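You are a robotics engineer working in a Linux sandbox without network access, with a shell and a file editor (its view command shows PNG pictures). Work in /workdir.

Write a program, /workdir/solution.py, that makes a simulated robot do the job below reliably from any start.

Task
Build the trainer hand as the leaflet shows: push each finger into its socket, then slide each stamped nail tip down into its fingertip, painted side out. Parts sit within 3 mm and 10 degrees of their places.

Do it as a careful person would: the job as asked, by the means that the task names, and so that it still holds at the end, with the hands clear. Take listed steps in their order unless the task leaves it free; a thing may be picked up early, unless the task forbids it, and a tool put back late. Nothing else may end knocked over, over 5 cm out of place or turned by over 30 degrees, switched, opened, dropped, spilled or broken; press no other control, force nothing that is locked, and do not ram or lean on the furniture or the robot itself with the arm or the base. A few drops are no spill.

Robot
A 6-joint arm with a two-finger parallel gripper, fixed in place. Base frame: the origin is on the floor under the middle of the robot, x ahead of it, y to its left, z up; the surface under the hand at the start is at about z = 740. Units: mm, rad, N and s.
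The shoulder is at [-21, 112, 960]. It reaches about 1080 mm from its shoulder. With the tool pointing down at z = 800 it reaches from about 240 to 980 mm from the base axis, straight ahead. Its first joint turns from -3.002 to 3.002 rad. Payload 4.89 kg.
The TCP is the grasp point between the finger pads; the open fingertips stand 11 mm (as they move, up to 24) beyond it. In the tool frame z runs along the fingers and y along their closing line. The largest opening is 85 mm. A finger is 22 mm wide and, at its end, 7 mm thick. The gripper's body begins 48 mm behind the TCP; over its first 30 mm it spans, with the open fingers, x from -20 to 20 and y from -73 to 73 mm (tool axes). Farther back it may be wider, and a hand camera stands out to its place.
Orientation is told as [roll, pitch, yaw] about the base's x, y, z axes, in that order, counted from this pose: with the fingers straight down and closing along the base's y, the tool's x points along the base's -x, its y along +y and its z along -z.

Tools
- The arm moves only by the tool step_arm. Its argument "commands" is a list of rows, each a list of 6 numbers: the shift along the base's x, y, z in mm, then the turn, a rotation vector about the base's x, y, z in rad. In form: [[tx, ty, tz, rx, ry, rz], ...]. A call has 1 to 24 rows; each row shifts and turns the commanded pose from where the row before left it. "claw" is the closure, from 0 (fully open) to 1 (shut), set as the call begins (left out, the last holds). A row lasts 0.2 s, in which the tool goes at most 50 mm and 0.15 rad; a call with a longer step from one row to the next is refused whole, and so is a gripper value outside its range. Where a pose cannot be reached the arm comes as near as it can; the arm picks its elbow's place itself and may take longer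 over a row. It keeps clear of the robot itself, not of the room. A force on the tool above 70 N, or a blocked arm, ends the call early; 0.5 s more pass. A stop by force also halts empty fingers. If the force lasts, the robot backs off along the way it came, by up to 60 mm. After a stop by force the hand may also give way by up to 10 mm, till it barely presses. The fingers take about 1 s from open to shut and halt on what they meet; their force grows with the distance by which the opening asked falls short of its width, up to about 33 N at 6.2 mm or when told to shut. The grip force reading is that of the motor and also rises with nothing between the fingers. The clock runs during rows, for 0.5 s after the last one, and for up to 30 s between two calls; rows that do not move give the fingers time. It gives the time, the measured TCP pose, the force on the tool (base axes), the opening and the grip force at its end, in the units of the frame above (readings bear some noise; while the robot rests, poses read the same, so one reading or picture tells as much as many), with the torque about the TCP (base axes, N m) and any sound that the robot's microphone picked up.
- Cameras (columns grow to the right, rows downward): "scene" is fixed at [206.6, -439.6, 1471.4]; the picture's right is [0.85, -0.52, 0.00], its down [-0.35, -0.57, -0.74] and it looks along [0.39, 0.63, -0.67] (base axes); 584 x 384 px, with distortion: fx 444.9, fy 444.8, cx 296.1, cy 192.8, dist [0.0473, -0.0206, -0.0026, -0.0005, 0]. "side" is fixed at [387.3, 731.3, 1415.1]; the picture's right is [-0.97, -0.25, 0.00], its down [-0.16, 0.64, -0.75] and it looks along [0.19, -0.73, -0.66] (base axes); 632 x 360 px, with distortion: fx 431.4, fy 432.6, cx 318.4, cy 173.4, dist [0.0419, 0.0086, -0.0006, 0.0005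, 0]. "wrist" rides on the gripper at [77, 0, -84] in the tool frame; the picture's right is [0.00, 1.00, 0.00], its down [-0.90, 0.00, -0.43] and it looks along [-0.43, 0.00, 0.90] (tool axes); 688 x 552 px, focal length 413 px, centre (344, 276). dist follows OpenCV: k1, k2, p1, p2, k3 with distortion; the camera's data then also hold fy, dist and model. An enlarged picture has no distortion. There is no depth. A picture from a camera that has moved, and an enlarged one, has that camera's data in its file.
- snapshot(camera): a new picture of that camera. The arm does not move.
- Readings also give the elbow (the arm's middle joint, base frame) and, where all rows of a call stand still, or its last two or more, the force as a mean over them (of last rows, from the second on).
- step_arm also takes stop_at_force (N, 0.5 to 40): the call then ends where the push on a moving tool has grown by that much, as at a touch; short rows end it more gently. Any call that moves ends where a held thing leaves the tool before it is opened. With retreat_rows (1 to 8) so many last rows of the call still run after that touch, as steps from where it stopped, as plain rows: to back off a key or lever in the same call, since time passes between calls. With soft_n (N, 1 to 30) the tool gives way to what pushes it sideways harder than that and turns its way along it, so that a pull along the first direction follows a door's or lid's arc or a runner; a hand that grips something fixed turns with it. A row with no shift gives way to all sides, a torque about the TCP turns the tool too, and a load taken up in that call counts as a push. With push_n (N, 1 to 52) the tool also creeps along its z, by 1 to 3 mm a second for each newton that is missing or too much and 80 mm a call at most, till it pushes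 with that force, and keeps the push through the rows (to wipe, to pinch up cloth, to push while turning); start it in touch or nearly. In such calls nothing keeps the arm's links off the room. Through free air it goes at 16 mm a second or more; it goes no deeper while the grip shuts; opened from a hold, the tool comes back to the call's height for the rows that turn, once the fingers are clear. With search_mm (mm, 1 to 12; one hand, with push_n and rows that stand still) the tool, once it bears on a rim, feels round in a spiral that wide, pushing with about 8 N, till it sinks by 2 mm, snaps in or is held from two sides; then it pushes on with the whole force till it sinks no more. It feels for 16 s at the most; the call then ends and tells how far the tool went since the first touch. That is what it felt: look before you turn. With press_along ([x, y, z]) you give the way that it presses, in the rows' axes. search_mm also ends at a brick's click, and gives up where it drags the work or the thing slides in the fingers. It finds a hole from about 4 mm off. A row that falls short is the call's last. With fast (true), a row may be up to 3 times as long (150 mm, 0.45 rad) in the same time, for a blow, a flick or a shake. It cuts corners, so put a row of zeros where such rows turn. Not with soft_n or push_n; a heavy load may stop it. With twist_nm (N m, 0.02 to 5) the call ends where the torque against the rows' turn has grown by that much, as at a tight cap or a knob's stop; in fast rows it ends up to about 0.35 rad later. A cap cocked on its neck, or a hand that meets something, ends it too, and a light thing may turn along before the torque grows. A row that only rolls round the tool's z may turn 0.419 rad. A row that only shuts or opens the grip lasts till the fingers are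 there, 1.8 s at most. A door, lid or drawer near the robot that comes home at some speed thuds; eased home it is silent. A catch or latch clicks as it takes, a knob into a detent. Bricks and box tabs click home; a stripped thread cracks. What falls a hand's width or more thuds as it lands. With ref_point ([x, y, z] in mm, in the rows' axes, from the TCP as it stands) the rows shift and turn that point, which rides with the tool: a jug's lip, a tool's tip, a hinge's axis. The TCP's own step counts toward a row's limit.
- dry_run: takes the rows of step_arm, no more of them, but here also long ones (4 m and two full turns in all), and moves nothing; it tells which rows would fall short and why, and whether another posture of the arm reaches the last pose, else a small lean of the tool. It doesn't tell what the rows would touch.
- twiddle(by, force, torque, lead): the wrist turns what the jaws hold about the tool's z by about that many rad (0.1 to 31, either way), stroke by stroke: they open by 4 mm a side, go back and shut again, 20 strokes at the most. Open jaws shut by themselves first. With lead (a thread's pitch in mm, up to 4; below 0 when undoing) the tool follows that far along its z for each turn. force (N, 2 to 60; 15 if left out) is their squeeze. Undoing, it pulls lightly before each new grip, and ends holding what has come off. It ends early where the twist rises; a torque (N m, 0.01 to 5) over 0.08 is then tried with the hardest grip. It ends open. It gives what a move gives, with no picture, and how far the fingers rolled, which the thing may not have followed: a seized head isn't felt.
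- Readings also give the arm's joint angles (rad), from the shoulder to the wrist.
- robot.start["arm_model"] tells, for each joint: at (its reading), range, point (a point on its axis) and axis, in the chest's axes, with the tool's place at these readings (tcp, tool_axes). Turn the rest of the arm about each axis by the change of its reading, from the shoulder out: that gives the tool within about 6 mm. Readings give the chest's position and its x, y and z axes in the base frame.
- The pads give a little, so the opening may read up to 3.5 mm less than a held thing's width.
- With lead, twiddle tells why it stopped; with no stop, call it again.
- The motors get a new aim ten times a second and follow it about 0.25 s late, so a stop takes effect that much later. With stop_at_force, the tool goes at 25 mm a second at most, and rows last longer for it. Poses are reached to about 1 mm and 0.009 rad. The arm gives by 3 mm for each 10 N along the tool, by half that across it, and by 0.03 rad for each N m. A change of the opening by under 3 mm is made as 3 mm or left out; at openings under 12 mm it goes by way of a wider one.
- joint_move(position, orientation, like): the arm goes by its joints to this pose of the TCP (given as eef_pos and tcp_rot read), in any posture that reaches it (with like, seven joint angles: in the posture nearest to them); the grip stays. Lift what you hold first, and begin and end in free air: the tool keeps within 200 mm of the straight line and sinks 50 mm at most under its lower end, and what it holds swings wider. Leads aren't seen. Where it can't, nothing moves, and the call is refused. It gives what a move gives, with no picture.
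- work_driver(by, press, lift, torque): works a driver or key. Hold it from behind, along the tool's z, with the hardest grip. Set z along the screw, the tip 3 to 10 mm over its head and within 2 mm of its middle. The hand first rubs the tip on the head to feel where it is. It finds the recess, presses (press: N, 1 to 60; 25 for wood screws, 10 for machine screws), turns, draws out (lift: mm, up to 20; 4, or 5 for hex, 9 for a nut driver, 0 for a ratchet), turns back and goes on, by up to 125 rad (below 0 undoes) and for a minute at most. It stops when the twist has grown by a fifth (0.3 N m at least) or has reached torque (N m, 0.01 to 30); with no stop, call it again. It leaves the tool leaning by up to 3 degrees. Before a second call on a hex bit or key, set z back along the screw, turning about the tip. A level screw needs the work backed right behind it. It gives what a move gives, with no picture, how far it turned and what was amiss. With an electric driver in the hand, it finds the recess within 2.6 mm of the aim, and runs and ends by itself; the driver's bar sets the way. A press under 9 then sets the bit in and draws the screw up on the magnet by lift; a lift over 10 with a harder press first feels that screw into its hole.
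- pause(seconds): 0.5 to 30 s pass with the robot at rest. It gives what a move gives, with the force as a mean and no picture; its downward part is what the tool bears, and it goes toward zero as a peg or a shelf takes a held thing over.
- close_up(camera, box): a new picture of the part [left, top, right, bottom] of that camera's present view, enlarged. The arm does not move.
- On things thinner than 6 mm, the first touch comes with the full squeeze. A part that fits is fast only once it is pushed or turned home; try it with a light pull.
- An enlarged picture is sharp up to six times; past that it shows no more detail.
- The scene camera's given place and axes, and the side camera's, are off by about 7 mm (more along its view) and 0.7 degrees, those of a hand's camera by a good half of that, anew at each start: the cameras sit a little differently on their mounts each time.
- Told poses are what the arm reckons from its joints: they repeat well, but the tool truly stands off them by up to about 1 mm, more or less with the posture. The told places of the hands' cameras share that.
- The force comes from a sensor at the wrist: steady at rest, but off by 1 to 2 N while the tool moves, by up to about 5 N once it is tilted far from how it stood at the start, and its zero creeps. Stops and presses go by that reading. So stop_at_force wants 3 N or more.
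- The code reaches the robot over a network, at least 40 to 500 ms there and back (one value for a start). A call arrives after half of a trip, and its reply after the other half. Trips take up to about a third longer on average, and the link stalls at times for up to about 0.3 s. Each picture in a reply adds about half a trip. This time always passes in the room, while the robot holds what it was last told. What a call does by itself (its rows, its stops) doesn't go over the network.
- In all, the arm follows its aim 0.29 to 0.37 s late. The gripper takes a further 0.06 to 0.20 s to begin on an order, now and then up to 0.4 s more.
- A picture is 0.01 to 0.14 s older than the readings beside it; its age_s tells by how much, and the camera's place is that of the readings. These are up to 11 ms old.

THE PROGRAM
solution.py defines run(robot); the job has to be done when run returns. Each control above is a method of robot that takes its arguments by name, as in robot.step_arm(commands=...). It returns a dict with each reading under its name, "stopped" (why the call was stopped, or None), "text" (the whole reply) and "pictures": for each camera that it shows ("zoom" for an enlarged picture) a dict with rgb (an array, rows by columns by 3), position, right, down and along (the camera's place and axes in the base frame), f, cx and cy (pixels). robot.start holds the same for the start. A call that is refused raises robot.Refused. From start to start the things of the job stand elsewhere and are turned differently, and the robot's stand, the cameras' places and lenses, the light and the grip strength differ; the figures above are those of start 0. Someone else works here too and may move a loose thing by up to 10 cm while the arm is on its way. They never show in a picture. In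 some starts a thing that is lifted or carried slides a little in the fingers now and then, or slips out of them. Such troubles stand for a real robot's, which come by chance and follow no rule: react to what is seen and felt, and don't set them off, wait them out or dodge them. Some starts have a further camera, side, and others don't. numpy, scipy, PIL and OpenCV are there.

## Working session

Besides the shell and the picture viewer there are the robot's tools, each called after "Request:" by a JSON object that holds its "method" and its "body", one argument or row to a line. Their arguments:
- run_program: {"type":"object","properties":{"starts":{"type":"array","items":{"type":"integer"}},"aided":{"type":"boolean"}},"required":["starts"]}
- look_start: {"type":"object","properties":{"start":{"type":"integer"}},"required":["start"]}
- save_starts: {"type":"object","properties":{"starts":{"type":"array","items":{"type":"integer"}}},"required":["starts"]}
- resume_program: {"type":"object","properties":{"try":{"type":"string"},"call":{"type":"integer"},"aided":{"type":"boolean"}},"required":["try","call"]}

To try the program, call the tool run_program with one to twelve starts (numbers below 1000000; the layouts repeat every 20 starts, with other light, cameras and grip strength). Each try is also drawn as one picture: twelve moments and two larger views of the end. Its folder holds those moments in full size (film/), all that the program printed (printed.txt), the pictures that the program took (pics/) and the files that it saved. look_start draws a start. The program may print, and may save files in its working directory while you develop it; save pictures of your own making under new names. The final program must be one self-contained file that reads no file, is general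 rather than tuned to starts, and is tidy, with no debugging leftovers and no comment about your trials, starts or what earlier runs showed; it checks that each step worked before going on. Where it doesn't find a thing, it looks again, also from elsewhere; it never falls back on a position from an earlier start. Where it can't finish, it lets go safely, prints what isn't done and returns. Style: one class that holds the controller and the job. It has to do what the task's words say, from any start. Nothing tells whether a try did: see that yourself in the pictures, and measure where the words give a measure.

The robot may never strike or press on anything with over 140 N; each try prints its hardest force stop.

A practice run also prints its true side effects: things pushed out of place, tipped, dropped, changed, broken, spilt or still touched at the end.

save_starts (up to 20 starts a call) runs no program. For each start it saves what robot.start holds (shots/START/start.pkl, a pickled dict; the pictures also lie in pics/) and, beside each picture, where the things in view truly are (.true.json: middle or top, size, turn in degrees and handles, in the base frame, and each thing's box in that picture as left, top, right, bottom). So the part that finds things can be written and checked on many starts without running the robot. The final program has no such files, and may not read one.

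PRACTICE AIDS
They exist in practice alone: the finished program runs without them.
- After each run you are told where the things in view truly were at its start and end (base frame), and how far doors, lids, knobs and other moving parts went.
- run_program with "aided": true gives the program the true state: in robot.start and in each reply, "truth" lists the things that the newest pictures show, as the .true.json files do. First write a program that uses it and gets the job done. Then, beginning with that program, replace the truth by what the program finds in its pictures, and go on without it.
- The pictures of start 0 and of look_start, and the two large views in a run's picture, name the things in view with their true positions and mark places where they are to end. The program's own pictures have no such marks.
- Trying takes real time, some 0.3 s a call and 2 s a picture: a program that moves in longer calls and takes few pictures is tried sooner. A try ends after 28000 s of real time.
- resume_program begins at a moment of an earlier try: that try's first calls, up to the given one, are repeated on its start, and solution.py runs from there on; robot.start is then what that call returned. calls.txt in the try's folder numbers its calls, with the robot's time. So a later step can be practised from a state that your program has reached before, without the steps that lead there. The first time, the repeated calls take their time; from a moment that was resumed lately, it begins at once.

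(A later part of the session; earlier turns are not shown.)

```bash
cd /workdir; cat src/b_job.py | sed -n 520,1045p
```

```text
            view = self.look(apply(self.board, (*eye, 0)), 0, 400, yaw=self.board_yaw()) if eye else overview
            for kinds in (FINGERS, NAILS):
                for patch in self.stray_patches(view, kinds is NAILS, self.things())[:3]:
                    if self.missing(kinds) and all(norm(patch[:3, 3] - spot) > 6 for spot in examined):
                        examined.append(patch[:3, 3])
                        part = self.lying_part(patch[:3, 3], self.missing(kinds), self.things())
                        self.loose += [part] if part else []

    def survey_hand(self):
        """Finds the board and the palm afresh, and returns the overview. Loose parts go with the board."""
        before = self.board
        overview = self.find_board()
        self.find_furniture(overview)
        for part in self.loose:
            part.pose = self.board @ inv(before) @ part.pose
        self.find_palm(overview)
        self.check_hand(self.measure_palm() if self.calibrated else self.calibrate(overview))
        return overview

    def survey_parts(self, overview):
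        """Finds the parts that are not fitted yet."""
        if self.missing(NAILS):
            self.survey_nails()
        if self.missing(FINGERS):
            self.survey_fingers()
        self.survey_strays(overview)

    # ------------------------------------------------------------ taking and placing

    def grasp(self, part, tool, width):
        """Moves the open jaws in along their length, shuts them on the part and checks its width.

        A nail tip that is taken by its rim would shoot out of the full squeeze, and gets a light one.
        """
        way, by_rim = tool[:3, 2], part.shape.nail and not part.upright
        self.move(shift(*way * -((tool[:3, 3] - self.tool[:3, 3]) @ way)) @ tool)
        distance = (tool[:3, 3] - self.tool[:3, 3]) @ way
        count = int(np.ceil(distance / 4))
        strides = [(distance - 6) / count] * count + [.6] * 10 if by_rim else [distance / count] * count
        if self.feel(way, strides, 3.5 if by_rim else 5) and (tool[:3, 3] - self.tool[:3, 3]) @ way > 3.5:
            self.move(shift(*way * -distance) @ self.tool)
            raise RuntimeError(f'the jaws met something on their way to the {part.shape.name}')
        self.set_jaws(width - 3.5 if by_rim else 0)
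        self.loose = [other for other in self.loose if other is not part]
        if abs(self.opening - width) > (2 if by_rim else min(4, .45 * width)):
            self.set_jaws(min(85, max(self.opening, width) + 10))
            self.move(shift(*way * -distance) @ self.tool)
            raise RuntimeError(f'the jaws missed the {part.shape.name}')
        actual, part.grip = inv(self.tool) @ part.pose, inv(tool) @ part.pose
        part.grip[[0, 2], 3] = actual[[0, 2], 3]
        part.width, part.down, part.setbacks, self.held = self.opening, -tool[2, :3], 0, part

    def check_grip(self, view):
        """Measures how the part sits between the pads, where it may have sunk or turned."""
        part, pads = self.held, shift(z=fingertip(self.opening) - 8)
        item, eye = [(view, part.shape, carried(inv(view.pose), view.hand))], inv(view.pose) @ view.tool

        def fit(sunk, angle, spread, reaches):
            def grip(values):
                return shift(*sunk * part.down) @ pads @ twist(values) @ turn('y', angle) @ inv(pads) @ part.grip

            found = fit_edges(item, lambda values: [eye @ grip(values)], spread, reaches)
            found.grip, found.worth = grip(found.values), found.match - abs(sunk) / 500 - abs(angle) / 300
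            return found

        found = fit(0, 0, (.5, .1, .5, .003, .01, .01), (2, 1, .6))
        slid = max((fit(sunk, angle, (1, .1, 1.5, .003, .04, .01), (6, 2.5, 1, .6))
                    for sunk, angle in product(range(0, 16, 3), range(-40, 41, 8))), key=lambda fit: fit.worth)
        found = slid if slid.worth > found.match + .1 else found
        if found.match < GOOD - .05:
            raise RuntimeError(f'the {part.shape.name} does not sit in the jaws as it should')
        part.grip = found.grip

    def off_seat(self, seat):
        return (self.tool @ self.held.grip)[:3, 3] - seat[:3, 3]

    def enter(self, seat, depth, least=5):
        """Lowers the held part into a hole of this depth. Tells whether it went in by `least` or more."""
        part = self.held
        home = seat @ inv(part.grip)
        if self.room(shift(z=4) @ home, self.opening + GAP, self.things()) < -1:
            return False
        self.ease(shift(z=depth + 11) @ home)
        for count, height in enumerate((7, 4, 2), 1):
            error = self.off_seat(seat)
            self.step([np.r_[-error[:2] / count, depth + height - error[2], 0, 0, 0], REST])
        misses = [1.8] if not part.shape.nail else [.7] if part.upright else [.8, 1.6, 2.4, 3.2]
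        for aside in [(0, 0), *[(side * miss, 0) for miss in misses for side in (1, -1)], (0, 2.2), (0, -2.2)]:
            if any(aside):
                self.step([np.r_[seat[:3, :3] @ (*aside, depth + 2) - self.off_seat(seat), 0, 0, 0], REST])
            self.feel(DOWN, [1] * 6 + [2] * 5 + [.7] * 9, least + 1)
            if self.off_seat(seat)[2] < depth - least:
                return True
            self.step([[0, 0, depth + 3 - self.off_seat(seat)[2], 0, 0, 0]])
        return False

    def push_home(self, seat):
        for force in (8, 12):
            self.feel(DOWN, [.6] * int(min(24, max(0, self.off_seat(seat)[2]) / .6 + 12)), force)
            if self.off_seat(seat)[2] < 1:
                break

    def release(self, gap=GAP):
        """Opens the jaws a little, draws them off the part, and returns it."""
        part, self.held = self.held, None
        part.pose = self.tool @ part.grip
        self.set_jaws(min(85, self.opening + gap))
        self.move(self.tool @ shift(z=-part.shape.held_length - 15))
        return part

    def within_limit(self, *tools):
        """Whether the last joint, which makes up for the turn of the first, stays off its ends."""
        for tool in tools:
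            bearing, yaw = heading(apply(tool, (0, 0, -WRIST)) - self.shoulder), wrap(heading(tool[:, 1]) - 90)
            if abs(bearing - ARM_SKEW - yaw) > YAW_LIMIT or abs(yaw) > 172:
                return False
        return True

    def grasp_from_above(self, shape, place, seat, things):
        """The best grasp of an upright part: the tool's pose in the part's frame, its room both where the
        part is and at its seat, and its worth. The camera is best on the outer side, where no taller
        finger hides the seat.
        """
        width = 2 * shape.half[0]
        outer = 90 * self.outer_side(seat)
        choices = []
        for side, offset in product((outer, -outer), (0, 2, 4, -2, -4)):
            tool = shift(z=shape.top - shape.held_length + fingertip(width)) @ turn('z', side) @ HOME @ shift(offset)
            room = min(self.room(at @ tool, width + GAP, things) if self.within_limit(at @ tool) else -10
                       for at in (place, seat))
            choices.append(Record(tool=tool, room=room, worth=min(room, 3.5) - (side != outer) - abs(offset) / 10))
        return max(choices, key=lambda choice: choice.worth)

    def take_upright(self, part, seat):
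        shape = part.shape
        grasp = self.grasp_from_above(shape, part.pose, seat, self.things(part))
        if grasp.room < 1:
            raise RuntimeError(f'there is no room to take the {shape.name}')
        self.travel(part.pose @ shift(z=shape.held_length + 12) @ grasp.tool, 2 * shape.half[0] + GAP)
        view = self.picture(apply(part.pose, [(0, 0, shape.top), (0, 0, shape.top - 45)]), 14)
        spread, leans = ((.5, .7, .3, 0, .03, .02), (0, -7, 7)) if shape.nail else ((.8, .8, .3, 0, 0, .06), [0])
        found = best(fit_pose([view], shape, part.pose @ turn('y', lean) @ shift(-lean / 10), spread, (3, 1.2, .6),
                              self.things(part), (0, 0, 6)) for lean in leans)
        if found.match < GOOD - .15 * shape.nail:
            raise RuntimeError(f'the {shape.name} is no longer where it was')
        change, waist = inv(part.pose) @ found.pose, np.array([0, 0, shape.waist])
        part.pose = part.pose @ shift(*apply(change, waist) - waist) @ turn('z', heading(change[:, 0]))
        self.grasp(part, part.pose @ grasp.tool, 2 * shape.half[0])
        self.move(self.tool @ shift(z=-shape.depth - 20))

    def plan_rack(self, part, grip, width):
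        """The best free hole for a part that is held so, and the part's pose in it; or None."""
        shape, things = part.shape, self.things(part)
        seat = self.seat_of(*next(step for step in self.undone() + JOB if step[1] is shape))
        choices = []
        for hole, yaw in product(SLOTS if shape.nail else HOLES, range(0, 360, 180 if shape.nail else 30)):
            place = self.board @ shift(*hole[:2]) @ turn('z', yaw)
            tool, taken = place @ inv(grip), [other.pose[:3, 3] for other in self.loose if other is not part]
            if (all(norm(foot - place[:3, 3]) > 10 for foot in taken) and self.within_limit(tool)
                    and clearance([(shape, shift(z=hole[2] + 1) @ place)], things) > 0):
                room = self.room(shift(z=4) @ tool, width + GAP, things)
                if room > 1:
                    worth = self.grasp_from_above(shape, place, seat, things).worth + 2 * tool[:, 2] @ self.board[:, 0]
                    choices.append(Record(hole=hole, pose=place, worth=worth + min(room, 2) + room / 100))
        return max(choices, key=lambda choice: choice.worth, default=None)

    def rack(self, spot):
        """Stands the held part in a hole of its rack and lets go of it. Tells whether it went in."""
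        part = self.held
        self.travel(shift(z=spot.hole[2] + 30) @ spot.pose @ inv(part.grip))
        view = self.picture([apply(self.board, spot.hole), apply(self.tool @ part.grip, (0, 0, part.shape.top))], 30)
        self.check_grip(view)
        others = [thing for thing in self.things() if thing[0] is not BOARD] + carried(self.tool, self.load())
        found = fit_pose([view], BOARD, self.board, (.7, .7, .3, 0, 0, 0), (3, 1.2), others)
        if found.match < GOOD:
            raise RuntimeError('the board is no longer where it was')
        seat = shift(*found.pose[:3, 3] - self.board[:3, 3]) @ spot.pose
        if not self.enter(seat, spot.hole[2], 3 if part.shape.nail else 5):
            return False
        if not part.shape.nail:
            self.push_home(seat)
        self.release()
        return True

    # ------------------------------------------------------------ standing a lying part up

    @staticmethod
    def axis_of(part):
        """A level frame at the middle of a lying part's body, with x towards its tip."""
        return shift(*apply(part.pose, (0, 0, part.shape.waist))) @ turn('z', heading(part.pose[:, 2]))

    @staticmethod
    def leans(part):
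        """Whether the part is a nail tip with one end up on something."""
        return part.shape.nail and abs(part.pose[2, 2]) > .15

    def lying_grasp(self, part, along, yaw, pitch, aside=0):
        """A grasp of a lying part: the tool's pose, the jaws' width on it and round it, and their room.

        The pads stay just off the floor for a finger, and touch it for a nail tip.
        """
        shape, axis = part.shape, self.axis_of(part)
        endwise, flatness = yaw % 180 == 90, abs(part.pose[2, 0]) / norm(part.pose[2, :2])
        width = shape.top if endwise else 2 * np.interp(flatness, (0, 1), shape.half)
        opening = min(85, width + (7 if shape.nail else GAP))
        tool = axis @ shift(along) @ turn('ZY', yaw, pitch) @ HOME @ shift(aside, 0, 3 - fingertip(width))
        bottom = axis[2, 3] - shape.half[0] - self.leans(part) * shape.waist * abs(part.pose[2, 2])
        floor = max([bottom - 3] + [floor for floor in self.floors_about(axis[:3, 3], 20) if floor < bottom + 3])
        lowest = apply(tool, [(x, 0, fingertip(width)) for x in (-11, 11)])[:, 2].min()
        tool = shift(z=floor + (-1.5 if shape.nail else .8) - lowest) @ tool
        things = standing_out(self.things(part), floor + 2)
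        room = min(self.room(tool @ shift(z=-back), opening, things) for back in (0, 20, 40))
        room = min(room, self.room(shift(z=40) @ tool, width, things))
        return Record(tool=tool, width=width, opening=opening, room=room)

    def propped_grasp(self, part):
        """The grasp of a nail tip that is propped on an edge, with the pads' corners reaching under its sides."""
        width, things = 2 * part.shape.half[1], self.things(part)
        axis = self.axis_of(part) @ turn('y', -np.degrees(np.arcsin(part.pose[2, 2])))
        for along, under in product((1, 0, -1, -2, -3), (4.6, 4)):
            tool = axis @ shift(along, 0, -under) @ turn('y', 62) @ HOME @ shift(11, 0, -fingertip(width))
            if min(self.room(tool @ shift(z=-back), width + 8, things) for back in (0, 20, 40)) > .7:
                return Record(tool=tool, width=width, opening=width + 8)
        return None

    def slanted_grasp(self, part):
        """The grasp from which a turn of the wrist stands the part up, or None if there is no room for it."""
        grasp = self.propped_grasp(part) if part.shape.nail else self.lying_grasp(part, -5, 0, 45)
        roomy = grasp and (part.shape.nail or grasp.room > 6)
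        return grasp if roomy and self.within_limit(grasp.tool) and self.reachable(grasp.tool) else None

    def take_lying(self, part, grasp):
        self.travel(grasp.tool @ shift(z=-40), grasp.opening)
        view = self.picture(apply(part.pose, [(0, 0, 0), (0, 0, part.shape.top)]), 16)
        middle = self.axis_of(part)
        found = fit_edges([(view, part.shape, carried(inv(view.pose), self.things(part) + view.hand))],
                          lambda values: [inv(view.pose) @ middle @ twist([*values[:2], 0, 0, 0, values[2]])
                                          @ inv(middle) @ part.pose], (1, 1, .03), (3, 1.2, .8))
        if found.match < GOOD - .1:
            raise RuntimeError(f'the {part.shape.name} is no longer where it was')
        drift = shift(*middle[:3, :2] @ found.values[:2])
        part.pose = drift @ part.pose
        self.grasp(part, drift @ grasp.tool, grasp.width)
        self.step([[0, 0, 3, 0, 0, 0]])
        self.move(shift(z=42) @ self.tool)

    def laying_spots(self, part):
        """Level frames at which to let go of a part, each with the frame in which it then comes to rest.

        A finger, or a nail tip that leans, is laid flat in front of the board. A flat nail tip is let go
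        over the board's edge, tilts off it and stays propped on it.
        """
        shape = part.shape
        if not shape.nail or self.leans(part):
            return [[self.board @ shift(-150, y, shape.half[0] - BOARD_THICKNESS) @ turn('z', yaw)] * 2
                    for y, yaw in product((-150, 60, 200) if shape.nail else (200, 60, -150), (90, -90, 45, -45))]
        half_x, half_y = BOARD_HALF
        edges = [self.board @ shift(x, y) @ turn('z', yaw) for x, y, yaw in
                 [(-half_x, -215, 0), (-half_x, 200, 0), (55, -half_y, 90), (-55, half_y, -90)]]
        middle = shift(-7.5, 0, shape.half[0])
        return [(edge @ middle, edge @ turn('y', -17) @ middle) for edge in edges]

    def ways_to_take(self, part):
        """Arguments for lying_grasp: across the part's sides, or over its ends if it is short enough.

        The sides of a nail tip are thin, and give a hold only where they are off the floor.
        """
        shape = part.shape
        if self.leans(part):
            return list(product(-np.sign(part.pose[2, 2]) * np.arange(0, 19, 2), (0, 180), [0], [0]))
        if shape.nail:
            return list(product([0], (90, -90), [0], (0, 4, -4, 7, -7)))
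        reach, pitches = shape.top - shape.waist - 10, (0, 20, -20, 40, -40)
        across = product((0, reach, -reach), (0, 180), pitches, [0])
        endwise = product([shape.top / 2 - shape.waist], (90, -90), pitches, (0, 5, -5))
        return [*across, *(endwise if shape.top + GAP < 85 else [])]

    def plan_lay_out(self, part):
        """A grasp of a lying part and the tool's pose for laying it down where a better grasp has room, or None."""
        shape, axis, things = part.shape, self.axis_of(part), self.things(part)
        grasps = [(self.lying_grasp(part, *way), (abs(way[0]) + abs(way[2]) + abs(way[3])) / 15)
                  for way in self.ways_to_take(part)]
        grasps.sort(key=lambda pair: pair[1] - min(pair[0].room, 3 if shape.nail else 6))
        for (grasp, _), (spot, rest) in product(grasps, self.laying_spots(part)):
            laid, tool = Record(shape=shape, pose=rest @ inv(axis) @ part.pose), spot @ inv(axis) @ grasp.tool
            if (grasp.room > 1.5 and self.within_limit(grasp.tool, tool)
                    and self.room(tool, grasp.opening, standing_out(things, spot[2, 3])) > 10
                    and self.reachable(grasp.tool, tool) and (self.leans(part) or self.slanted_grasp(laid))):
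                return grasp, tool
        return None

    def lay_out(self, part, grasp, tool):
        self.take_lying(part, grasp)
        self.travel(shift(z=25) @ tool)
        self.feel(DOWN, [4] * 4 + [.8] * 16, 4)
        self.loose.append(self.release())

    def way_out(self, part, frame):
        """How far to push a lying part along the frame's x, and whether it then lies in the open.

        It must not come nearer to anything, nor drop into a gap when it leaves what it lies on.
        """
        shape, ground = part.shape, frame[2, 3]
        things = standing_out(self.things(), min(ground, self.board[2, 3]) + 2)
        bodies = [[(model([body]), place)] for other, place in things for body in other.solids
                  if apply(place, body.corners)[:, 2].max() > ground + 2
                  or clearance([(shape, shift(z=-4) @ part.pose)], [(model([body]), place)]) > 0]
        gaps = [min(clearance([(shape, part.pose)], body) - .5, 5) for body in bodies]
        for length in range(5, 150, 5):
            end = frame @ shift(length)
            moved = shift(z=min(0, self.support_under(end[:3, 3]) - ground)) @ end @ inv(frame) @ part.pose
            if any(clearance([(shape, moved)], body, 5) < gap for body, gap in zip(bodies, gaps)):
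                break
            floors = self.floors_about(end[:3, 3], shape.half[1])
            rise = max(floors) + shape.half[0] - end[2, 3]
            across = Record(shape=shape, pose=end @ shift(0, -shape.top / 2, rise) @ turn('ZY', 90, 90))
            if length > 15 and len(floors) == 1 and self.lying_grasp(across, *self.ways_to_take(across)[0]).room > 5:
                return length, True
        return min(length - 5, 25), False

    def pushes(self, part):
        """Ways to push a lying part, each with the pose of the shut jaws on a floor beside it, and their shift.

        The cheapest is short, square to the part's middle, made with the tool upright, and ends in the open.
        """
        dots = apply(part.pose, np.vstack([body.dots for body in part.shape.solids]))
        middle, ground = dots.mean(0), self.support_under(dots[dots[:, 2].argmin()])
        floors = {ground} | {floor for floor in self.floors_about(middle, 25) if floor > ground}
        for bearing in range(0, 360, 15):
            frame = shift(*middle[:2], ground) @ turn('z', bearing)
            length, frees = self.way_out(part, frame)
            for floor, aside in product(floors if length >= 15 else [], range(-21, 22, 3)):
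                start = frame @ shift(0, aside, floor - ground)
                x, y, z = apply(inv(start), dots).T
                if ((abs(y) < 7) & (z > 2)).any():
                    for rake, pitch in product((0, 18, 35), (0, 20, -20, 40, -40)):
                        run_up = 3 - (x - 6 * (z > 5) - z * np.tan(np.radians(rake)))[abs(y) < 14].min()
                        tool = (start @ shift(-run_up) @ turn('YX', rake, pitch) @ shift(-6.5, 9 * np.sign(pitch))
                                @ turn('z', 90) @ HOME @ shift(z=-fingertip(0)))
                        cost = (length / 25 + 8 * (not frees) + (aside / 8) ** 2 + rake / 12 + abs(pitch) / 5
                                + 6 * abs(frame[:, 0] @ part.pose[:, 2]))
                        yield Record(tool=tool, way=frame[:3, 0] * (run_up + length), floor=floor, cost=cost)

    def plan_sweep(self, part):
        """The tool's pose and its shift for the cheapest push that has room."""
        for push in sorted(self.pushes(part), key=lambda push: push.cost):
            if abs(self.support_under(apply(push.tool, (0, 0, fingertip(0)))) - push.floor) < 1:
                things = standing_out(self.things(), push.floor + 2)
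                for tool in sorted([push.tool, push.tool @ turn('z', 180)], key=lambda tool: -tool[1, 1]):
                    stages = [shift(*push.way * share) @ tool for share in np.linspace(0, 1, 7)] + [shift(z=30) @ tool]
                    if (self.within_limit(tool) and clearance(carried(tool, gripper(0)), things, 2) > 1.5
                            and all(self.room(stage, 0, things) > 1.5 for stage in stages)
                            and self.reachable(stages[0], stages[-2])):
                        return tool, shift(*push.way)
        raise RuntimeError(f'there is no room to take the {part.shape.name}')

    def sweep(self, part):
        """Pushes a lying part away from what hems it in, with the flat of the shut jaws brushing the floor."""
        self.loose = [other for other in self.loose if other is not part]
        tool, way = self.plan_sweep(part)
        self.loose.append(part)
        self.travel(shift(z=30) @ tool, 0)
        self.feel(DOWN, [4] * 6 + [.7] * 16, 3.5)
        start = self.tool
        for rise in (0, .3, .6, .6):
            aloft = shift(z=start[2, 3] + rise - self.tool[2, 3]) @ self.tool
            if not self.step(self.rows([aloft, shift(z=rise) @ way @ start], 5), stop_at_force=8):
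                break
        part.pose = shift(*(self.tool - start)[:2, 3]) @ part.pose
        self.move(shift(z=30) @ self.tool)

    def stand_up(self, part):
        """Stands a lying part in a free hole of its rack, from where it can be taken from above."""
        shape, grasp = part.shape, self.slanted_grasp(part)
        for _ in range(4):
            if grasp:
                break
            plan = self.plan_lay_out(part)
            if plan:
                self.lay_out(part, *plan)
            else:
                self.sweep(part)
            seen = self.lying_part(self.axis_of(part)[:3, 3], [shape], self.things(part))
            if not seen:
                raise RuntimeError(f'the {shape.name} is not where it was put')
            part.pose = seen.pose
            grasp = self.slanted_grasp(part)
        spot = grasp and self.plan_rack(part, inv(grasp.tool) @ part.pose, grasp.width)
        if not spot:
            raise RuntimeError(f'there is no room to stand the {shape.name} up')
        self.take_lying(part, grasp)
        if not self.rack(spot):
            raise RuntimeError(f'the {shape.name} does not go into the rack')
        if shape.nail:
            part = self.standing_nail(self.look_at_nails(), spot.hole, shape)
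        else:
            middle, yaw = apply(spot.pose, (0, 0, shape.top / 2)), self.board_yaw()
            self.loose.append(part)
            views = [self.look(middle, 110, 200, 65, yaw), self.look(middle, 10, 220, 50, yaw)]
            self.loose.pop()
            part = self.standing_finger(views, spot.hole, [shape])
        if not part or part.shape is not shape:
            raise RuntimeError(f'the {shape.name} does not stand in the rack')
        self.loose.append(part)
        return part

    # ------------------------------------------------------------ the job

    def seat_of(self, place, shape):
        """The pose of a part that is home in this place."""
        if not shape.nail:
            return self.palm @ shift(*SOCKETS[place]) @ shift(z=-PEG)
        finger, on_palm = self.seated.get((place, False)) or (KINDS[place], shift(*SOCKETS[place]) @ shift(z=-PEG))
        return self.palm @ on_palm @ shift(SLOT_WALL - NAIL_THICKNESS / 2 - .15, 0, finger.top - SLOT_DEPTH)

    def sight_seat(self, view, place, shape):
        """Measures the socket, or the fingertip, that is about to take the held part."""
        load = carried(self.tool, self.load())
        if not shape.nail:
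            found = fit_pose([view], PALM, self.palm, (1, 1, .3, 0, 0, .008), (4, 1.5, .6), load,
                             (0, 0, 100), self.seated.values())
            if found.match < GOOD:
                raise RuntimeError('the palm is no longer where it was')
            self.palm = found.pose
            return
        finger, on_palm = self.seated[place, False]
        others = load + carried(self.palm, [thing for key, thing in self.seated.items() if key != (place, False)])
        found = fit_pose([view], finger, self.palm @ on_palm, (.7, .7, .2, 0, 0, .03), (2.5, 1, .5, .4), others)
        if found.match < GOOD - .05:
            raise RuntimeError(f'the {place} finger is no longer where it was')
        self.seated[place, False] = finger, inv(self.palm) @ found.pose

    def fit_part(self, place, shape):
        """Takes a part of this shape, pushes it home in its place, and checks that it sits there."""
        seat = self.seat_of(place, shape)
        if not self.held:
            parts = [part for part in self.loose if part.shape is shape]
            if not parts:
                raise RuntimeError(f'no {shape.name} is to be seen')
            self.take_upright(parts[0] if parts[0].upright else self.stand_up(parts[0]), seat)
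        part = self.held
        self.travel(shift(z=shape.depth + (25 if shape.nail else 35)) @ seat @ inv(part.grip))
        view = self.picture([apply(seat, (0, 0, shape.depth)), apply(self.tool @ part.grip, (0, 0, shape.top))],
                            11 if shape.nail else 18)
        self.check_grip(view)
        self.sight_seat(view, place, shape)
        seat = self.seat_of(place, shape)
        if not self.enter(seat, shape.depth):
            raise RuntimeError(f'the {shape.name} does not go in')
        self.push_home(seat)
        self.release()
        view = self.picture(apply(seat, [(0, 0, shape.depth), (0, 0, shape.top)]), 14)
        found = fit_pose([view], shape, seat, (.3, .2, 1.5, 0, .01, .04), (4, 1.5, .6), self.things())
        self.seated[place, shape.nail] = shape, inv(self.palm) @ seat
        if found.match < GOOD or abs(found.pose[2, 3] - seat[2, 3]) > 1.8:
            self.check_hand(self.look_at_hand())
        if (place, shape.nail) not in self.seated:
            raise RuntimeError(f'the {shape.name} does not sit in its place')

    def set_down(self):
        """Lays the held part down on a free spot in front of the board."""
        things, level_tool = self.things()[1:], turn('z', self.board_yaw()) @ HOME
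        spots = [shift(*apply(self.board, (-150, y, 125))) @ level_tool for y in (60, -60, 180, -180)]
        self.travel(max(spots, key=lambda spot: self.room(shift(z=-110) @ spot, 85, things)))
        self.feel(DOWN, [4] * 36, 4)
        self.release(2 * GAP)

    def recover(self):
        """Finds everything afresh. A part that is held upright gets a second chance before it goes back."""
        part = self.held
        if part:
            self.survey_hand()
            part.setbacks += 1
            if part.upright and part.setbacks < 2 and any(part.shape is shape for _, shape in self.open_steps()[:1]):
                return
            spot = part.setbacks < 3 and self.plan_rack(part, part.grip, part.width)
            if not (spot and self.rack(spot)):
                self.set_down()
        self.loose = []
        self.survey_parts(self.survey_hand())

    def undone(self):
        return [(place, shape) for place, shape in JOB if (place, shape.nail) not in self.seated]

    def open_steps(self):
        """The steps that can be taken now and have not been given up, in their order."""
        return [(place, shape) for place, shape in self.undone()
                if self.setbacks[place, shape.nail] < TRIES and (not shape.nail or (place, False) in self.seated)]

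    def finish(self):
        """Puts down whatever is still held, moves clear, and tells what is not done."""
        part, self.held = self.held, None
        if part:
            self.feel(DOWN, [4] * 130, 4)
            self.set_jaws(min(85, self.opening + 20))
        self.step([[0, 0, 30, 0, 0, 0]] * 3)
        for place, shape in self.undone():
            print(f'Not done: the {shape.name} ({place})')

    def run(self):
        surveyed, finished = False, False
        while not finished and self.setbacks['survey'] < TRIES:
            step = 'survey'
            try:
                if not surveyed:
                    self.recover()
                    surveyed = True
                steps = self.open_steps()
                if steps:
                    step = steps[0][0], steps[0][1].nail
                    self.fit_part(*steps[0])
                    continue
                fitted = len(self.seated)
                self.check_hand(self.look_at_hand())
                if len(self.seated) < fitted:
                    raise RuntimeError('a part has left its place')
                finished = True
            except (RuntimeError, ValueError, self.robot.Refused) as trouble:
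                print(f'Setback: {trouble}')
                self.setbacks[step] += 1
                surveyed = False
        self.finish()


def run(robot):
    HandBuilder(robot).run()
```

```bash
cd /workdir; cat src/a_geo.py
```

```text
"""Builds the trainer hand: five fingers into the palm, then five nail tips into the fingers.

Things are located by fitting the edges of simple models to the wrist camera's pictures. The same
models keep the gripper clear of its surroundings. Poses are 4 x 4 matrices, lengths are in mm.
"""
from collections import Counter
from functools import lru_cache
from itertools import product
from types import SimpleNamespace as Record

import cv2
import numpy as np
from numpy.linalg import inv, norm
from scipy.spatial import ConvexHull
from scipy.spatial.transform import Rotation


# ---------------------------------------------------------------- poses

def pose(rotation=np.eye(3), place=(0, 0, 0)):
    matrix = np.eye(4)
    matrix[:3, :3], matrix[:3, 3] = rotation, place
    return matrix


def shift(x=0, y=0, z=0):
    return pose(place=(x, y, z))


def turn(axes, *degrees):
    return pose(Rotation.from_euler(axes, np.squeeze(degrees), degrees=True).as_matrix())


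def twist(six):
    """A shift (mm) and a rotation vector (rad) as a pose."""
    return pose(cv2.Rodrigues(np.array(six[3:], float))[0], six[:3])


def untwist(matrix):
    return np.r_[matrix[:3, 3], Rotation.from_matrix(matrix[:3, :3]).as_rotvec()]


def apply(matrix, points):
    return np.asarray(points, float) @ matrix[:3, :3].T + matrix[:3, 3]


def heading(vector):
    return np.degrees(np.arctan2(vector[1], vector[0]))


def wrap(degrees):
    return (degrees + 180) % 360 - 180


# ---------------------------------------------------------------- models

# What marks an edge: the change of (L, a, b) towards its inside, and the worth of any other change.
ANY, DARK, SKIN, BLUE = (0, 0, 0, .7), (-1, 0, 0, .1), (0, 2.5, 0, .5), (0, 0, -1, .2)
UP = (0, 0, 1)


def solid(points, cue=None):
    """A convex body. With a cue, its outline is looked for in pictures."""
    points = np.asarray(points, float)
    hull = ConvexHull(points)
    ends = points[hull.simplices[:, [0, 1, 1, 2, 2, 0]].reshape(-1, 2)]
    dots = (ends[:, :1] + np.linspace(0, 1, 25)[:, None] * (ends[:, 1:] - ends[:, :1])).reshape(-1, 3)
    dots = dots[np.unique(np.round(dots / 2.5), axis=0, return_index=True)[1]]
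    centre = (points.min(0) + points.max(0)) / 2
    return Record(corners=points[hull.vertices], planes=np.unique(hull.equations.round(4), axis=0),
                  dots=np.vstack([dots, points]), centre=centre,
                  radius=norm(points - centre, axis=1).max(), cue=cue)


def box(xs, ys, zs, cue=None):
    return solid([(x, y, z) for x in xs for y in ys for z in zs], cue)


def level(outline, z, x=0, y=0):
    return np.c_[np.asarray(outline, float) + (x, y), np.full(len(outline), z)]


def oval(half_x, half_y, power=3, count=24):
    angles = np.arange(count) * 2 * np.pi / count
    unit = np.c_[np.cos(angles), np.sin(angles)]
    return np.sign(unit) * np.abs(unit) ** (2 / power) * (half_x, half_y)


def rounded(half_x, half_y, radius):
    """A rectangle with round corners, anticlockwise."""
    return np.array([((half_x - radius) * sx + radius * np.cos(a), (half_y - radius) * sy + radius * np.sin(a))
                     for k, (sx, sy) in enumerate([(1, 1), (-1, 1), (-1, -1), (1, -1)])
                     for a in np.linspace(k, k + 1, 5 if radius else 1) * np.pi / 2])


def block(half_x, half_y, radius, foot, height, cue):
    """An upright block with round corners and a slightly bevelled top."""
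    x, y, z = foot
    return solid(np.vstack([level(rounded(half_x - inset, half_y - inset, radius), z + rise, x, y)
                            for rise, inset in [(0, 0), (height - .8, 0), (height, .8)]]), cue)


def polygon(radius, sides):
    angles = (np.arange(sides) + .5) * 2 * np.pi / sides
    return radius / np.cos(np.pi / sides) * np.c_[np.cos(angles), np.sin(angles)]


def keyed(radius, flat):
    """The D section of pegs and sockets, flat towards +x."""
    ring = polygon(radius, 12)[1:-1]
    ring[0] += (ring[1] - ring[0]) * (flat - ring[0, 0]) / (ring[1, 0] - ring[0, 0])
    ring[-1] = ring[0] * (1, -1)
    return ring


def creases(points, facing=UP, cue=ANY, closed=True, sunk=False):
    """Edges through the points, seen from the side they face, with their inside on the left.

    Sunk edges lie at the foot of a bevel, and so face their inside as well.
    """
    starts = np.asarray(points, float)
    starts, ends = (starts, np.roll(starts, -1, 0)) if closed else (starts[:-1], starts[1:])
    facings = np.tile(facing, (len(starts), 1))
    if sunk:
        facings = .7 * (facings + np.cross(facing, ends - starts) / norm(ends - starts, axis=1)[:, None])
    return list(np.c_[starts, ends, facings, np.tile(cue, (len(starts), 1))])


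def model(solids, lines=(), **facts):
    return Record(solids=solids, lines=np.reshape(lines, (-1, 13)), **facts)


PEG, NAIL_LENGTH, NAIL_THICKNESS, SLOT_DEPTH, SLOT_WALL = 16, 34, 3.1, 15, -3.3


def finger_model(name, length, half_x, half_y):
    """The origin is the foot of the peg, z runs to the tip, and the slot opens towards -x."""
    top, wall, bulk = PEG + length, SLOT_WALL, half_x - 8.5
    rings = [(PEG, .7, .7, .7), (PEG + .8, 0, 0, 0)] + [
        (top - depth, back * (1 + .2 * bulk), front * (1 + .6 * bulk), side) for depth, back, front, side in
        [(8, 0, 0, 0), (5, .65, .35, .05), (3.5, 1.3, .5, .25), (2, 2.5, .75, .5), (1, 3.65, 1.05, .7),
         (0, 6.7, 1.65, 1.2)]]
    body = [level(oval(half_x - (back + front) / 2, .985 * half_y - side), z, x=(front - back) / 2)
            for z, back, front, side in rings]
    peg = [level(keyed(4.5, 2.6), 0), level(keyed(5.5, 3.5), 1.2), level(keyed(5.5, 3.5), PEG)]
    mouth = [(wall - 2.8, -4.65), (wall - 1.8, -6.85), (wall, -6.85), (wall, 6.85), (wall - 1.8, 6.85),
             (wall - 2.8, 4.65)]
    bevel = [(wall - 2, -7.45), (wall + .6, -7.45), (wall + .6, 7.45), (wall - 2, 7.45)]
    window = [(.8, 4.65, 1.5), (.3, 4.65, 12), (.1, 3.4, 14.5), (0, 1.5, 15.5)]
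    window = [(x - half_x, side * y, top - depth)
              for side in (-1, 1) for x, y, depth in window[::-side]]
    lines = (creases(level(mouth, top - .6), cue=DARK, closed=False, sunk=True)
             + creases(level(bevel, top), closed=False)
             + creases(window[::-1], facing=(-1, 0, 0), cue=DARK, closed=False))
    return model([solid(np.vstack(body), SKIN), solid(np.vstack(peg), ANY)], lines, name=name, nail=False,
                 top=top, waist=(top + PEG) / 2, half=(half_x, half_y), depth=PEG, held_length=25)


def nail_model(name):
    """The origin is the middle of the foot, z runs to the free edge, and the paint faces -x."""
    rings = [(0, 4.2, 2), (1.5, 5.5, 2.6), (4.5, 6.5, 3.1), (21, 6.5, 3.1), (30, 5.5, 3), (33, 4.7, 2.6),
             (NAIL_LENGTH, 3.9, 2.1)]
    points = [(NAIL_THICKNESS / 2 - rise * crown, across * half, z) for z, half, crown in rings
              for across, rise in [(-1, 0), (-1, .42), (-.5, .83), (0, 1), (.5, .83), (1, .42), (1, 0)]]
    return model([solid(points, ANY)], name=name, nail=True, top=NAIL_LENGTH, waist=NAIL_LENGTH / 2,
                 half=(NAIL_THICKNESS / 2, 6.5), depth=SLOT_DEPTH, held_length=15)


LONG = finger_model('long finger', 84, 8.5, 10)
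MEDIUM = finger_model('medium finger', 70, 8.5, 10)
LITTLE = finger_model('little finger', 56, 8, 9.5)
THUMB = finger_model('thumb', 46, 10, 11.5)
FINGERS = [LONG, MEDIUM, LITTLE, THUMB]
NAILS = [nail_model(f'{paint} nail tip') for paint in ('blue swirl', 'white snowflake', 'teal penguin')]
SWIRL, SNOWFLAKE, PENGUIN = NAILS

# The leaflet, in the order of its steps: place, finger, nail tip, and the socket's mouth on the palm.
LEAFLET = [('index', MEDIUM, SWIRL, (0, 38.34, 100)), ('thumb', THUMB, PENGUIN, (0, 68.9, 66)),
           ('middle', LONG, SWIRL, (0, 12.78, 100)), ('ring', MEDIUM, SNOWFLAKE, (0, -12.78, 100)),
           ('little', LITTLE, SWIRL, (0, -38.34, 100))]
KINDS, SOCKETS = ({row[0]: row[column] for row in LEAFLET} for column in (1, 3))
JOB = [(row[0], row[column]) for column in (1, 2) for row in LEAFLET]
BASE_HALF, BASE_RADIUS = (50, 75), 18


def palm_model():
    """The origin lies under the middle of the four finger sockets; the thumb is towards +y."""
    body = [level(oval(x, y, 3.5), z) for x, y, z in [(16, 27, 12), (16, 46, 62), (15.5, 51.5, 85), (13, 50.5, 100)]]
    ball = [level(oval(10, 10, 2), 28, y=28), level(oval(13, 13, 2), 54, y=67), level(oval(12, 12.5, 2), 66, y=68.9)]
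    lines = []
    for *_, (x, y, z) in LEAFLET:
        lines += creases(level(keyed(7.28, 5.27), z, x, y))
        lines += creases(level(keyed(5.72, 3.7), z - 1.45, x, y), cue=DARK, sunk=True)
    base = block(*BASE_HALF, BASE_RADIUS, (0, 5, 0), 12, DARK)
    return model([base, solid(np.vstack(body)), solid(np.vstack(ball))], lines)


BOARD_HALF, BOARD_THICKNESS = (80, 310), 8
HOLES = [(-20, y, 16) for y in (116, 158, 200, 242, 284)]
SLOTS = [(-21.8, y, 11) for y in (-111, -153, -195, -237, -279)]


def board_model():
    """The origin is the middle of the plate's top; the finger rack is towards +y."""
    solids = [block(*BOARD_HALF, 8, (0, 0, -BOARD_THICKNESS), BOARD_THICKNESS, BLUE),
              block(17, 102.5, 0, (-20, 200, 0), 16, ANY), block(13, 102, 0, (-20, -195, 0), 11, ANY)]
    lines = []
    for x, y, z in HOLES:
        lines += creases(level(polygon(6, 8), z - 1, x, y), cue=DARK, sunk=True)
    for x, y, z in SLOTS:
        lines += creases(level(rounded(3, 7.9, 0), z, x, y), cue=DARK)
    return model(solids, lines)


PALM, BOARD = palm_model(), board_model()

HOME = pose(np.diag([-1., 1, -1]))                       # the tool pointing down
MOUNT = shift(76.9, 0, -84.6) @ turn('ZX', 90, -25.5)    # the wrist camera on the tool, as drawn


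def fingertip(opening):
    """How far the pads' ends stand beyond the TCP."""
    return np.sqrt(63 ** 2 - (opening / 2 - 5.7) ** 2) - 39.6


def jaw_model():
    """One jaw. The origin is the middle of the pad's end on its gripping face, y points outwards."""
    face = [(-11, -37.5), (11, -37.5)] + [(x, z - 11) for x, z in rounded(11, 11, 3)[:10]]
    pad = solid([(x, y, z) for x, z in face for y in (0, 6.5)], ANY)
    seam = [(1.55, -3), (1.55, -37.5), (6.5, -37.5)]
    lines = [line for side in (-1, 1)
             for line in creases([(11 * side, y, z) for y, z in seam], (side, 0, 0), closed=False)]
    return model([pad, box((-7, 7), (6.5, 12.5), (-39, -6.5)), box((-13.5, 13.5), (1, 31), (-55, -39))], lines)


JAW = jaw_model()
LINKS = model([box((-19.5, 19.5), (-42, 42), (-100, -49)), box((-54, -31), (-20, 20), (-120, -82)),
               solid(np.vstack([level(polygon(38, 12), z) for z in (-190, -100)])),
               solid(np.vstack([level(polygon(55, 12), z) for z in (-300, -190)]))])
CAMERA = model([box((62, 97), (-14, 14), (-115, -82))])
WRIST, UPPER_ARM, FOREARM, ARM_OFFSET = 242, 425, 392, 134
WRIST_LINK, CROSS_LINK, FOREARM_LINK = (model([solid(np.vstack([level(polygon(56, 12), z) for z in ends]))])
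                                        for ends in [(-100, 60), (-190, 60), (-45, 250)])


def jaw_poses(opening):
    return [turn('z', side) @ shift(0, opening / 2 + .1, fingertip(opening)) for side in (0, 180)]


@lru_cache
def gripper(opening):
    """The gripper as (model, pose in the tool frame) pairs, without the camera."""
    def bar(half_x, ends):
        return solid([(x, y + dy, z + dz) for x in (-half_x, half_x) for y, z in ends for dy, dz in polygon(6, 8)])

    half, tip = opening / 2, fingertip(opening)
    bars = model([bar(13.5, [(half + 24.5, tip - 50), (55 + .1 * opening, -63 - .3 * opening)]),
                  bar(19.5, [(half + 7.5, tip - 44.5), (13.2, -77.5)])])
    return ([(JAW, jaw) for jaw in jaw_poses(opening)]
            + [(bars, np.eye(4)), (bars, turn('z', 180)), (LINKS, np.eye(4))])


def pointing(direction, place):
    """A pose at this place whose z runs in this direction."""
    slope = np.degrees(np.arctan2(norm(direction[:2]), direction[2]))
    return shift(*place) @ turn('ZY', heading(direction), slope)


def arm(tool, shoulder):
    """The wrist's links and the forearm, as (model, pose) pairs, when the tool is at this pose."""
    wrist = apply(tool, (0, 0, -WRIST)) - shoulder
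    plane = turn('z', heading(wrist) - np.degrees(np.arcsin(min(1, ARM_OFFSET / norm(wrist[:2])))))
    left = plane[:3, 1]
    forward = np.cross(tool[:3, 2], left)
    joint = wrist - 100 * forward / norm(forward)
    out, _, up = apply(inv(plane), joint)
    span = np.hypot(out, up)
    bend = np.arccos(np.clip((FOREARM ** 2 + span ** 2 - UPPER_ARM ** 2) / (2 * FOREARM * span), -1, 1))
    slope = np.arctan2(up, out) - bend
    to_elbow = apply(plane, (-np.cos(slope), 0, -np.sin(slope)))
    return [(WRIST_LINK, pointing(forward, shoulder + wrist)), (CROSS_LINK, pointing(left, shoulder + joint)),
            (FOREARM_LINK, pointing(to_elbow, shoulder + joint - ARM_OFFSET * left))]


def carried(matrix, things):
    return [(shape, matrix @ place) for shape, place in things]


def standing_out(things, height):
    """The things, less those of their solids that do not reach above this height."""
    return [(model([body for body in shape.solids if apply(place, body.corners)[:, 2].max() > height]), place)
            for shape, place in things]


def clearance(movers, things, enough=25):
    """The least gap between two lists of (model, pose) pairs, up to `enough`."""
    def reach_in(a, b, b_from_a):
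        return (apply(b_from_a, a.dots) @ b.planes[:, :3].T + b.planes[:, 3]).max(1).min()

    least = enough
    for shape, place in movers:
        for other, other_place in things:
            relative = inv(other_place) @ place
            for a in shape.solids:
                centre = apply(relative, a.centre)
                for b in other.solids:
                    if (b.planes[:, :3] @ centre + b.planes[:, 3]).max() - a.radius < least:
                        least = min(least, reach_in(a, b, relative), reach_in(b, a, inv(relative)))
    return least


# ---------------------------------------------------------------- pictures

def project(view, points):
    """Pixels of points given in the camera's frame."""
    return points[..., :2] / np.maximum(points[..., 2:], 1) * view.focal + view.centre


def on_plane(view, pixels, height):
    """Where the rays through these pixels meet a level plane."""
    pixels = np.reshape(pixels, (-1, 2))
    rays = np.c_[(pixels - view.centre) / view.focal, np.ones(len(pixels))] @ view.pose[:3, :3].T
    eye = view.pose[:3, 3]
    return eye + rays * (height - eye[2]) / np.minimum(rays[:, 2:], -.05)


def covered(view, things, grow=0):
    """The mask of the pixels that these things take up."""
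    mask = np.zeros(view.lab.shape[:2], np.uint8)
    for shape, place in carried(inv(view.pose), things):
        for body in shape.solids:
            points = apply(place, body.corners)
            points = points[points[:, 2] > 20]
            if len(points) > 2:
                hull = cv2.convexHull(project(view, points).round().astype(np.int32))
                cv2.fillConvexPoly(mask, hull, 1)
                cv2.polylines(mask, [hull], True, 1, 1 + int(min(200, 2 * grow * view.focal / points[:, 2].mean())))
    return mask > 0


def hidden(points, body, place, grow):
    """Which points (camera frame) lie behind the body, when that is grown by so much."""
    centre, ranges = apply(place, body.centre), norm(points, axis=1)
    near = norm(np.cross(points, centre), axis=1) < (body.radius + grow) * ranges
    result = np.zeros(len(points), bool)
    if near.any():
        normals = body.planes[:, :3] @ place[:3, :3].T
        slope = points[near] @ normals.T
        crossing = (normals @ place[:3, 3] - body.planes[:, 3] + grow) / np.where(slope == 0, 1e-9, slope)
        enter, leave = np.where(slope < 0, crossing, 0).max(1), np.where(slope >= 0, crossing, 2).min(1)
        result[near] = enter < np.minimum(leave, 1 - 2.5 / ranges[near])
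    return result


def edge_points(view, shape, place, blockers):
    """Points on the model's visible edges (model frame), their inward normals in the picture, their
    cues, and how many pixels apart they are."""
    eye = inv(place)[:3, 3]
    sight = eye - shape.lines[:, :3]
    lines = [shape.lines[(sight * shape.lines[:, 6:9]).sum(1) > .3 * norm(sight, axis=1)]]
    for body in shape.solids:
        corners = apply(place, body.corners)
        if body.cue and corners[:, 2].min() > 20:
            rim = cv2.convexHull(project(view, corners).astype(np.float32), clockwise=True, returnPoints=False)
            lines.append(np.array(creases(body.corners[rim[:, 0]], cue=body.cue)))
    lines = np.vstack(lines)
    span = project(view, apply(place, lines[:, 3:6])) - project(view, apply(place, lines[:, :3]))
    lengths = norm(span, axis=1) + 1e-9
    ends = np.cumsum(np.minimum(lengths, 6000))
    steps = np.arange(1, ends.max(initial=0), 3)
    line = np.searchsorted(ends, steps)
    share = (ends[line] - steps) / np.diff(ends, prepend=0)[line]
    points = lines[line, 3:6] + share[:, None] * (lines[line, :3] - lines[line, 3:6])
    seen = apply(place, points)
    pixels = project(view, seen)
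    keep = ((pixels > 3) & (pixels < np.array(view.lab.shape[1::-1]) - 4)).all(1) & (seen[:, 2] > 20)
    every = 1 + keep.sum() // 400
    keep &= np.arange(len(keep)) % every == 0
    for (other, other_place), grow in [((shape, place), -.2)] + [(thing, .6) for thing in blockers]:
        for body in other.solids:
            keep[keep] = ~hidden(seen[keep], body, other_place, grow)
    normals = span[line][:, ::-1] * (1, -1) / lengths[line, None]
    return points[keep], normals[keep], lines[line[keep], 9:], 3 * every


STEPS = np.arange(-16, 17)


def edge_evidence(view, pixels, normals, cues, stride):
    """Across each edge point, at STEPS times the stride: how clear an edge there is, and just where."""
    across = STEPS * stride[:, None]
    gap = np.maximum(1.2, .75 * stride)[:, None]
    change = 0
    for sign in (-1, 1):
        for aside in (-1.5, 0, 1.5):
            at = pixels[:, None] + (across + sign * gap)[..., None] * normals[:, None]
            at = (at + aside * normals[:, None, ::-1] * (1, -1)).astype(np.float32)
            change = change + sign / 3 * cv2.remap(view.lab, at, None, cv2.INTER_LINEAR, None, cv2.BORDER_REPLICATE)
    strength = np.maximum((change * cues[:, None, :3]).sum(2), cues[:, 3:] * norm(change, axis=2))
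    before, after = np.roll(strength, 1, 1), np.roll(strength, -1, 1)
    peak = (strength >= before) & (strength > after) & (abs(STEPS) < STEPS[-1])
    fine = np.where(peak, .5 * (before - after) / np.minimum(before - 2 * strength + after, -1e-6), 0)
    strength = np.maximum(strength - view.grain, 0)
    return peak * strength / (strength + 3), across + fine * stride[:, None]


def vote(evidence, slopes):
    """The parameters that bring most edge points onto evidence, by a random search from several seeds."""
    table = cv2.GaussianBlur(evidence, (9, 1), 1.6, borderType=cv2.BORDER_CONSTANT)
    table[:, [0, -1]] = 0
    random, rows, count = np.random.default_rng(0), np.arange(len(slopes)), slopes.shape[1]

    def worth(tries):
        cells = np.clip(tries @ slopes.T + STEPS[-1] + .5, 0, len(STEPS) - 1).astype(int)
        return table[rows, cells].mean(-1) * (1 - .01 * (tries ** 2).mean(-1))

    tries = random.normal(size=(1000, count)) * np.linspace(0, 2, 1000)[:, None] ** .5
    seeds = tries[np.argsort(-worth(tries))[:12]]
    for scatter in (1, .6, .3, .15):
        tries = seeds[:, None] + random.normal(size=(12, 40, count)) * np.linspace(0, scatter, 40)[:, None]
        seeds = tries[np.arange(12), worth(tries).argmax(1)]
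    return seeds[worth(seeds).argmax()]


def fit_edges(items, placing, spread, reaches):
    """Fits parameters, a priori zero give or take `spread`, to the edges in pictures.

    items: (view, model, blockers in the camera's frame); placing(parameters) gives each model's pose in
    its camera's frame. Edges are sought within each of `reaches` (mm) in turn, the first time by a vote.
    The result holds the parameters, how well the edges match (0 to 1), and their support: the length
    of those that were found less that of the others, which ranks rival models.
    """
    spread = np.asarray(spread, float)
    count = len(spread)
    state, match, support = np.zeros(count), 0, -np.inf
    for stage, reach in enumerate(reaches):
        places = placing(state * spread)
        nudged = [placing((state + .01 * unit) * spread) for unit in np.eye(count)]
        columns = []
        for k, (view, shape, blockers) in enumerate(items):
            points, normals, cues, spacing = edge_points(view, shape, places[k], blockers)
            if len(points):
                seen = apply(places[k], points)
                pixels, scale = project(view, seen), view.focal / seen[:, 2]
                slopes = [((project(view, apply(other[k], points)) - pixels) * normals).sum(1) / .01
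                          for other in nudged]
                stride = np.maximum(reach * scale / STEPS[-1], .4)
                columns.append((np.transpose(slopes), scale, spacing / scale, stride,
                                *edge_evidence(view, pixels, normals, cues, stride)))
        if not columns:
            return Record(values=state * spread, match=0, support=-np.inf)
        slopes, scale, length, stride, evidence, where = (np.concatenate(column) for column in zip(*columns))
        rows, step = np.arange(len(slopes)), np.zeros(count)
        if stage == 0:
            step = vote(evidence, slopes / stride[:, None])
        for narrow in (.26, .2, .2, .16, .14, .12):
            width = narrow * np.maximum(reach * scale, 5)
            pull = evidence * np.exp(-.5 * ((where - (slopes @ step)[:, None]) / width[:, None]) ** 2)
            best = pull.argmax(1)
            weights = .3 * (pull[rows, best] / width) ** 2
            step = np.linalg.solve(slopes.T @ (slopes * weights[:, None]) + np.eye(count),
                                   slopes.T @ (weights * where[rows, best]) - state)
        state = state + step
        miss = (where - (slopes @ step)[:, None]) / np.maximum(1.2, .3 * scale)[:, None]
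        matches = (evidence * np.exp(-.5 * miss ** 2)).max(1)
        match, support = matches.sum() / max(len(matches), 25), (matches - .45) @ length
    return Record(values=state * spread, match=match, support=support)


def fit_pose(views, shape, guess, spread, reaches, others=(), pivot=(0, 0, 0), riders=()):
    """Fits a model, with any that ride on it, near a guess. `spread` is in its frame, about the pivot."""
    spread = np.asarray(spread, float)
    free = spread > 0
    before, after = guess @ shift(*pivot), inv(shift(*pivot))
    group = [(shape, np.eye(4)), *riders]

    def placed(values):
        six = np.zeros(6)
        six[free] = values
        return before @ twist(six) @ after

    items, eyes, mounts = [], [], []
    for view, (k, (member, mount)) in product(views, enumerate(group)):
        eye = inv(view.pose)
        items.append((view, member, carried(eye, [*others, *view.hand, *carried(guess, group[:k] + group[k + 1:])])))
        eyes.append(eye)
        mounts.append(mount)
    eyes, mounts = np.array(eyes), np.array(mounts)
    result = fit_edges(items, lambda values: eyes @ placed(values) @ mounts, spread[free], reaches)
    result.shape, result.pose = shape, placed(result.values)
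    return result


def best(fits):
    return max(fits, key=lambda fit: fit.support)


def make_view(picture, correction, opening, tint=(0, 0)):
    """A wrist picture in Lab colours, with the camera's true pose and the gripper's parts.

    Its redness and yellowness count from `tint` and do not depend on how brightly a thing is lit.
    """
    axes = Rotation.from_matrix(np.c_[picture['right'], picture['down'], picture['along']])
    told = pose(axes.as_matrix(), picture['position'])
    lab = cv2.cvtColor(np.asarray(picture['rgb'], np.float32) / 255, cv2.COLOR_RGB2Lab)
    lab = cv2.GaussianBlur(lab, (0, 0), .8)
    tool = told @ inv(MOUNT)
    return Record(lab=lab, light=lab[..., 0], red=lab[..., 1] / (lab[..., 0] + 16) - tint[0],
                  yellow=lab[..., 2] / (lab[..., 0] + 16) - tint[1],
                  grain=np.median(norm(lab[:, 2:] - lab[:, :-2], axis=2)),
                  told=told, pose=told @ correction, tool=tool, opening=opening,
                  focal=picture['f'], centre=np.array([picture['cx'], picture['cy']]) - .5,
                  hand=carried(tool, gripper(round(opening))))


def blobs(mask, clean=3, most=8):
    """The pixels (column, row) of each patch in the mask, the largest first."""
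    mask = cv2.morphologyEx(mask.astype(np.uint8), cv2.MORPH_OPEN, np.ones((clean, clean)))
    _, labels, stats, _ = cv2.connectedComponentsWithStats(mask)
    return [np.argwhere(labels == k)[:, ::-1] for k in 1 + np.argsort(-stats[1:, cv2.CC_STAT_AREA])[:most]]


def rectangle(points):
    """The least rectangle round level points: its pose, with y along the longer side, and its two sides."""
    (x, y), sides, angle = cv2.minAreaRect(points[:, :2].astype(np.float32))
    angle += 90 * (sides[0] > sides[1])
    return shift(x, y, points[:, 2].mean()) @ turn('z', (angle + 90) % 180 - 90), min(sides), max(sides)


def base_along(outline):
    """The level pose of the palm's base whose rim takes in most of an outline, parts of it being hidden."""
    choices = []
    for yaw, *sides in product(range(0, 180, 3), (-1, 1), (-1, 1)):
        points = apply(turn('z', -yaw), outline)[:, :2]
        centre = (np.percentile(points * sides, 92, axis=0) - BASE_HALF) * sides
        beyond = abs(points - centre) - BASE_HALF + BASE_RADIUS
        off_rim = norm(np.maximum(beyond, 0), axis=1) - BASE_RADIUS
        choices.append((np.exp(-(off_rim / 3) ** 2).sum(), yaw, *centre))
    _, yaw, x, y = max(choices)
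    return turn('z', yaw) @ shift(x, y)
```

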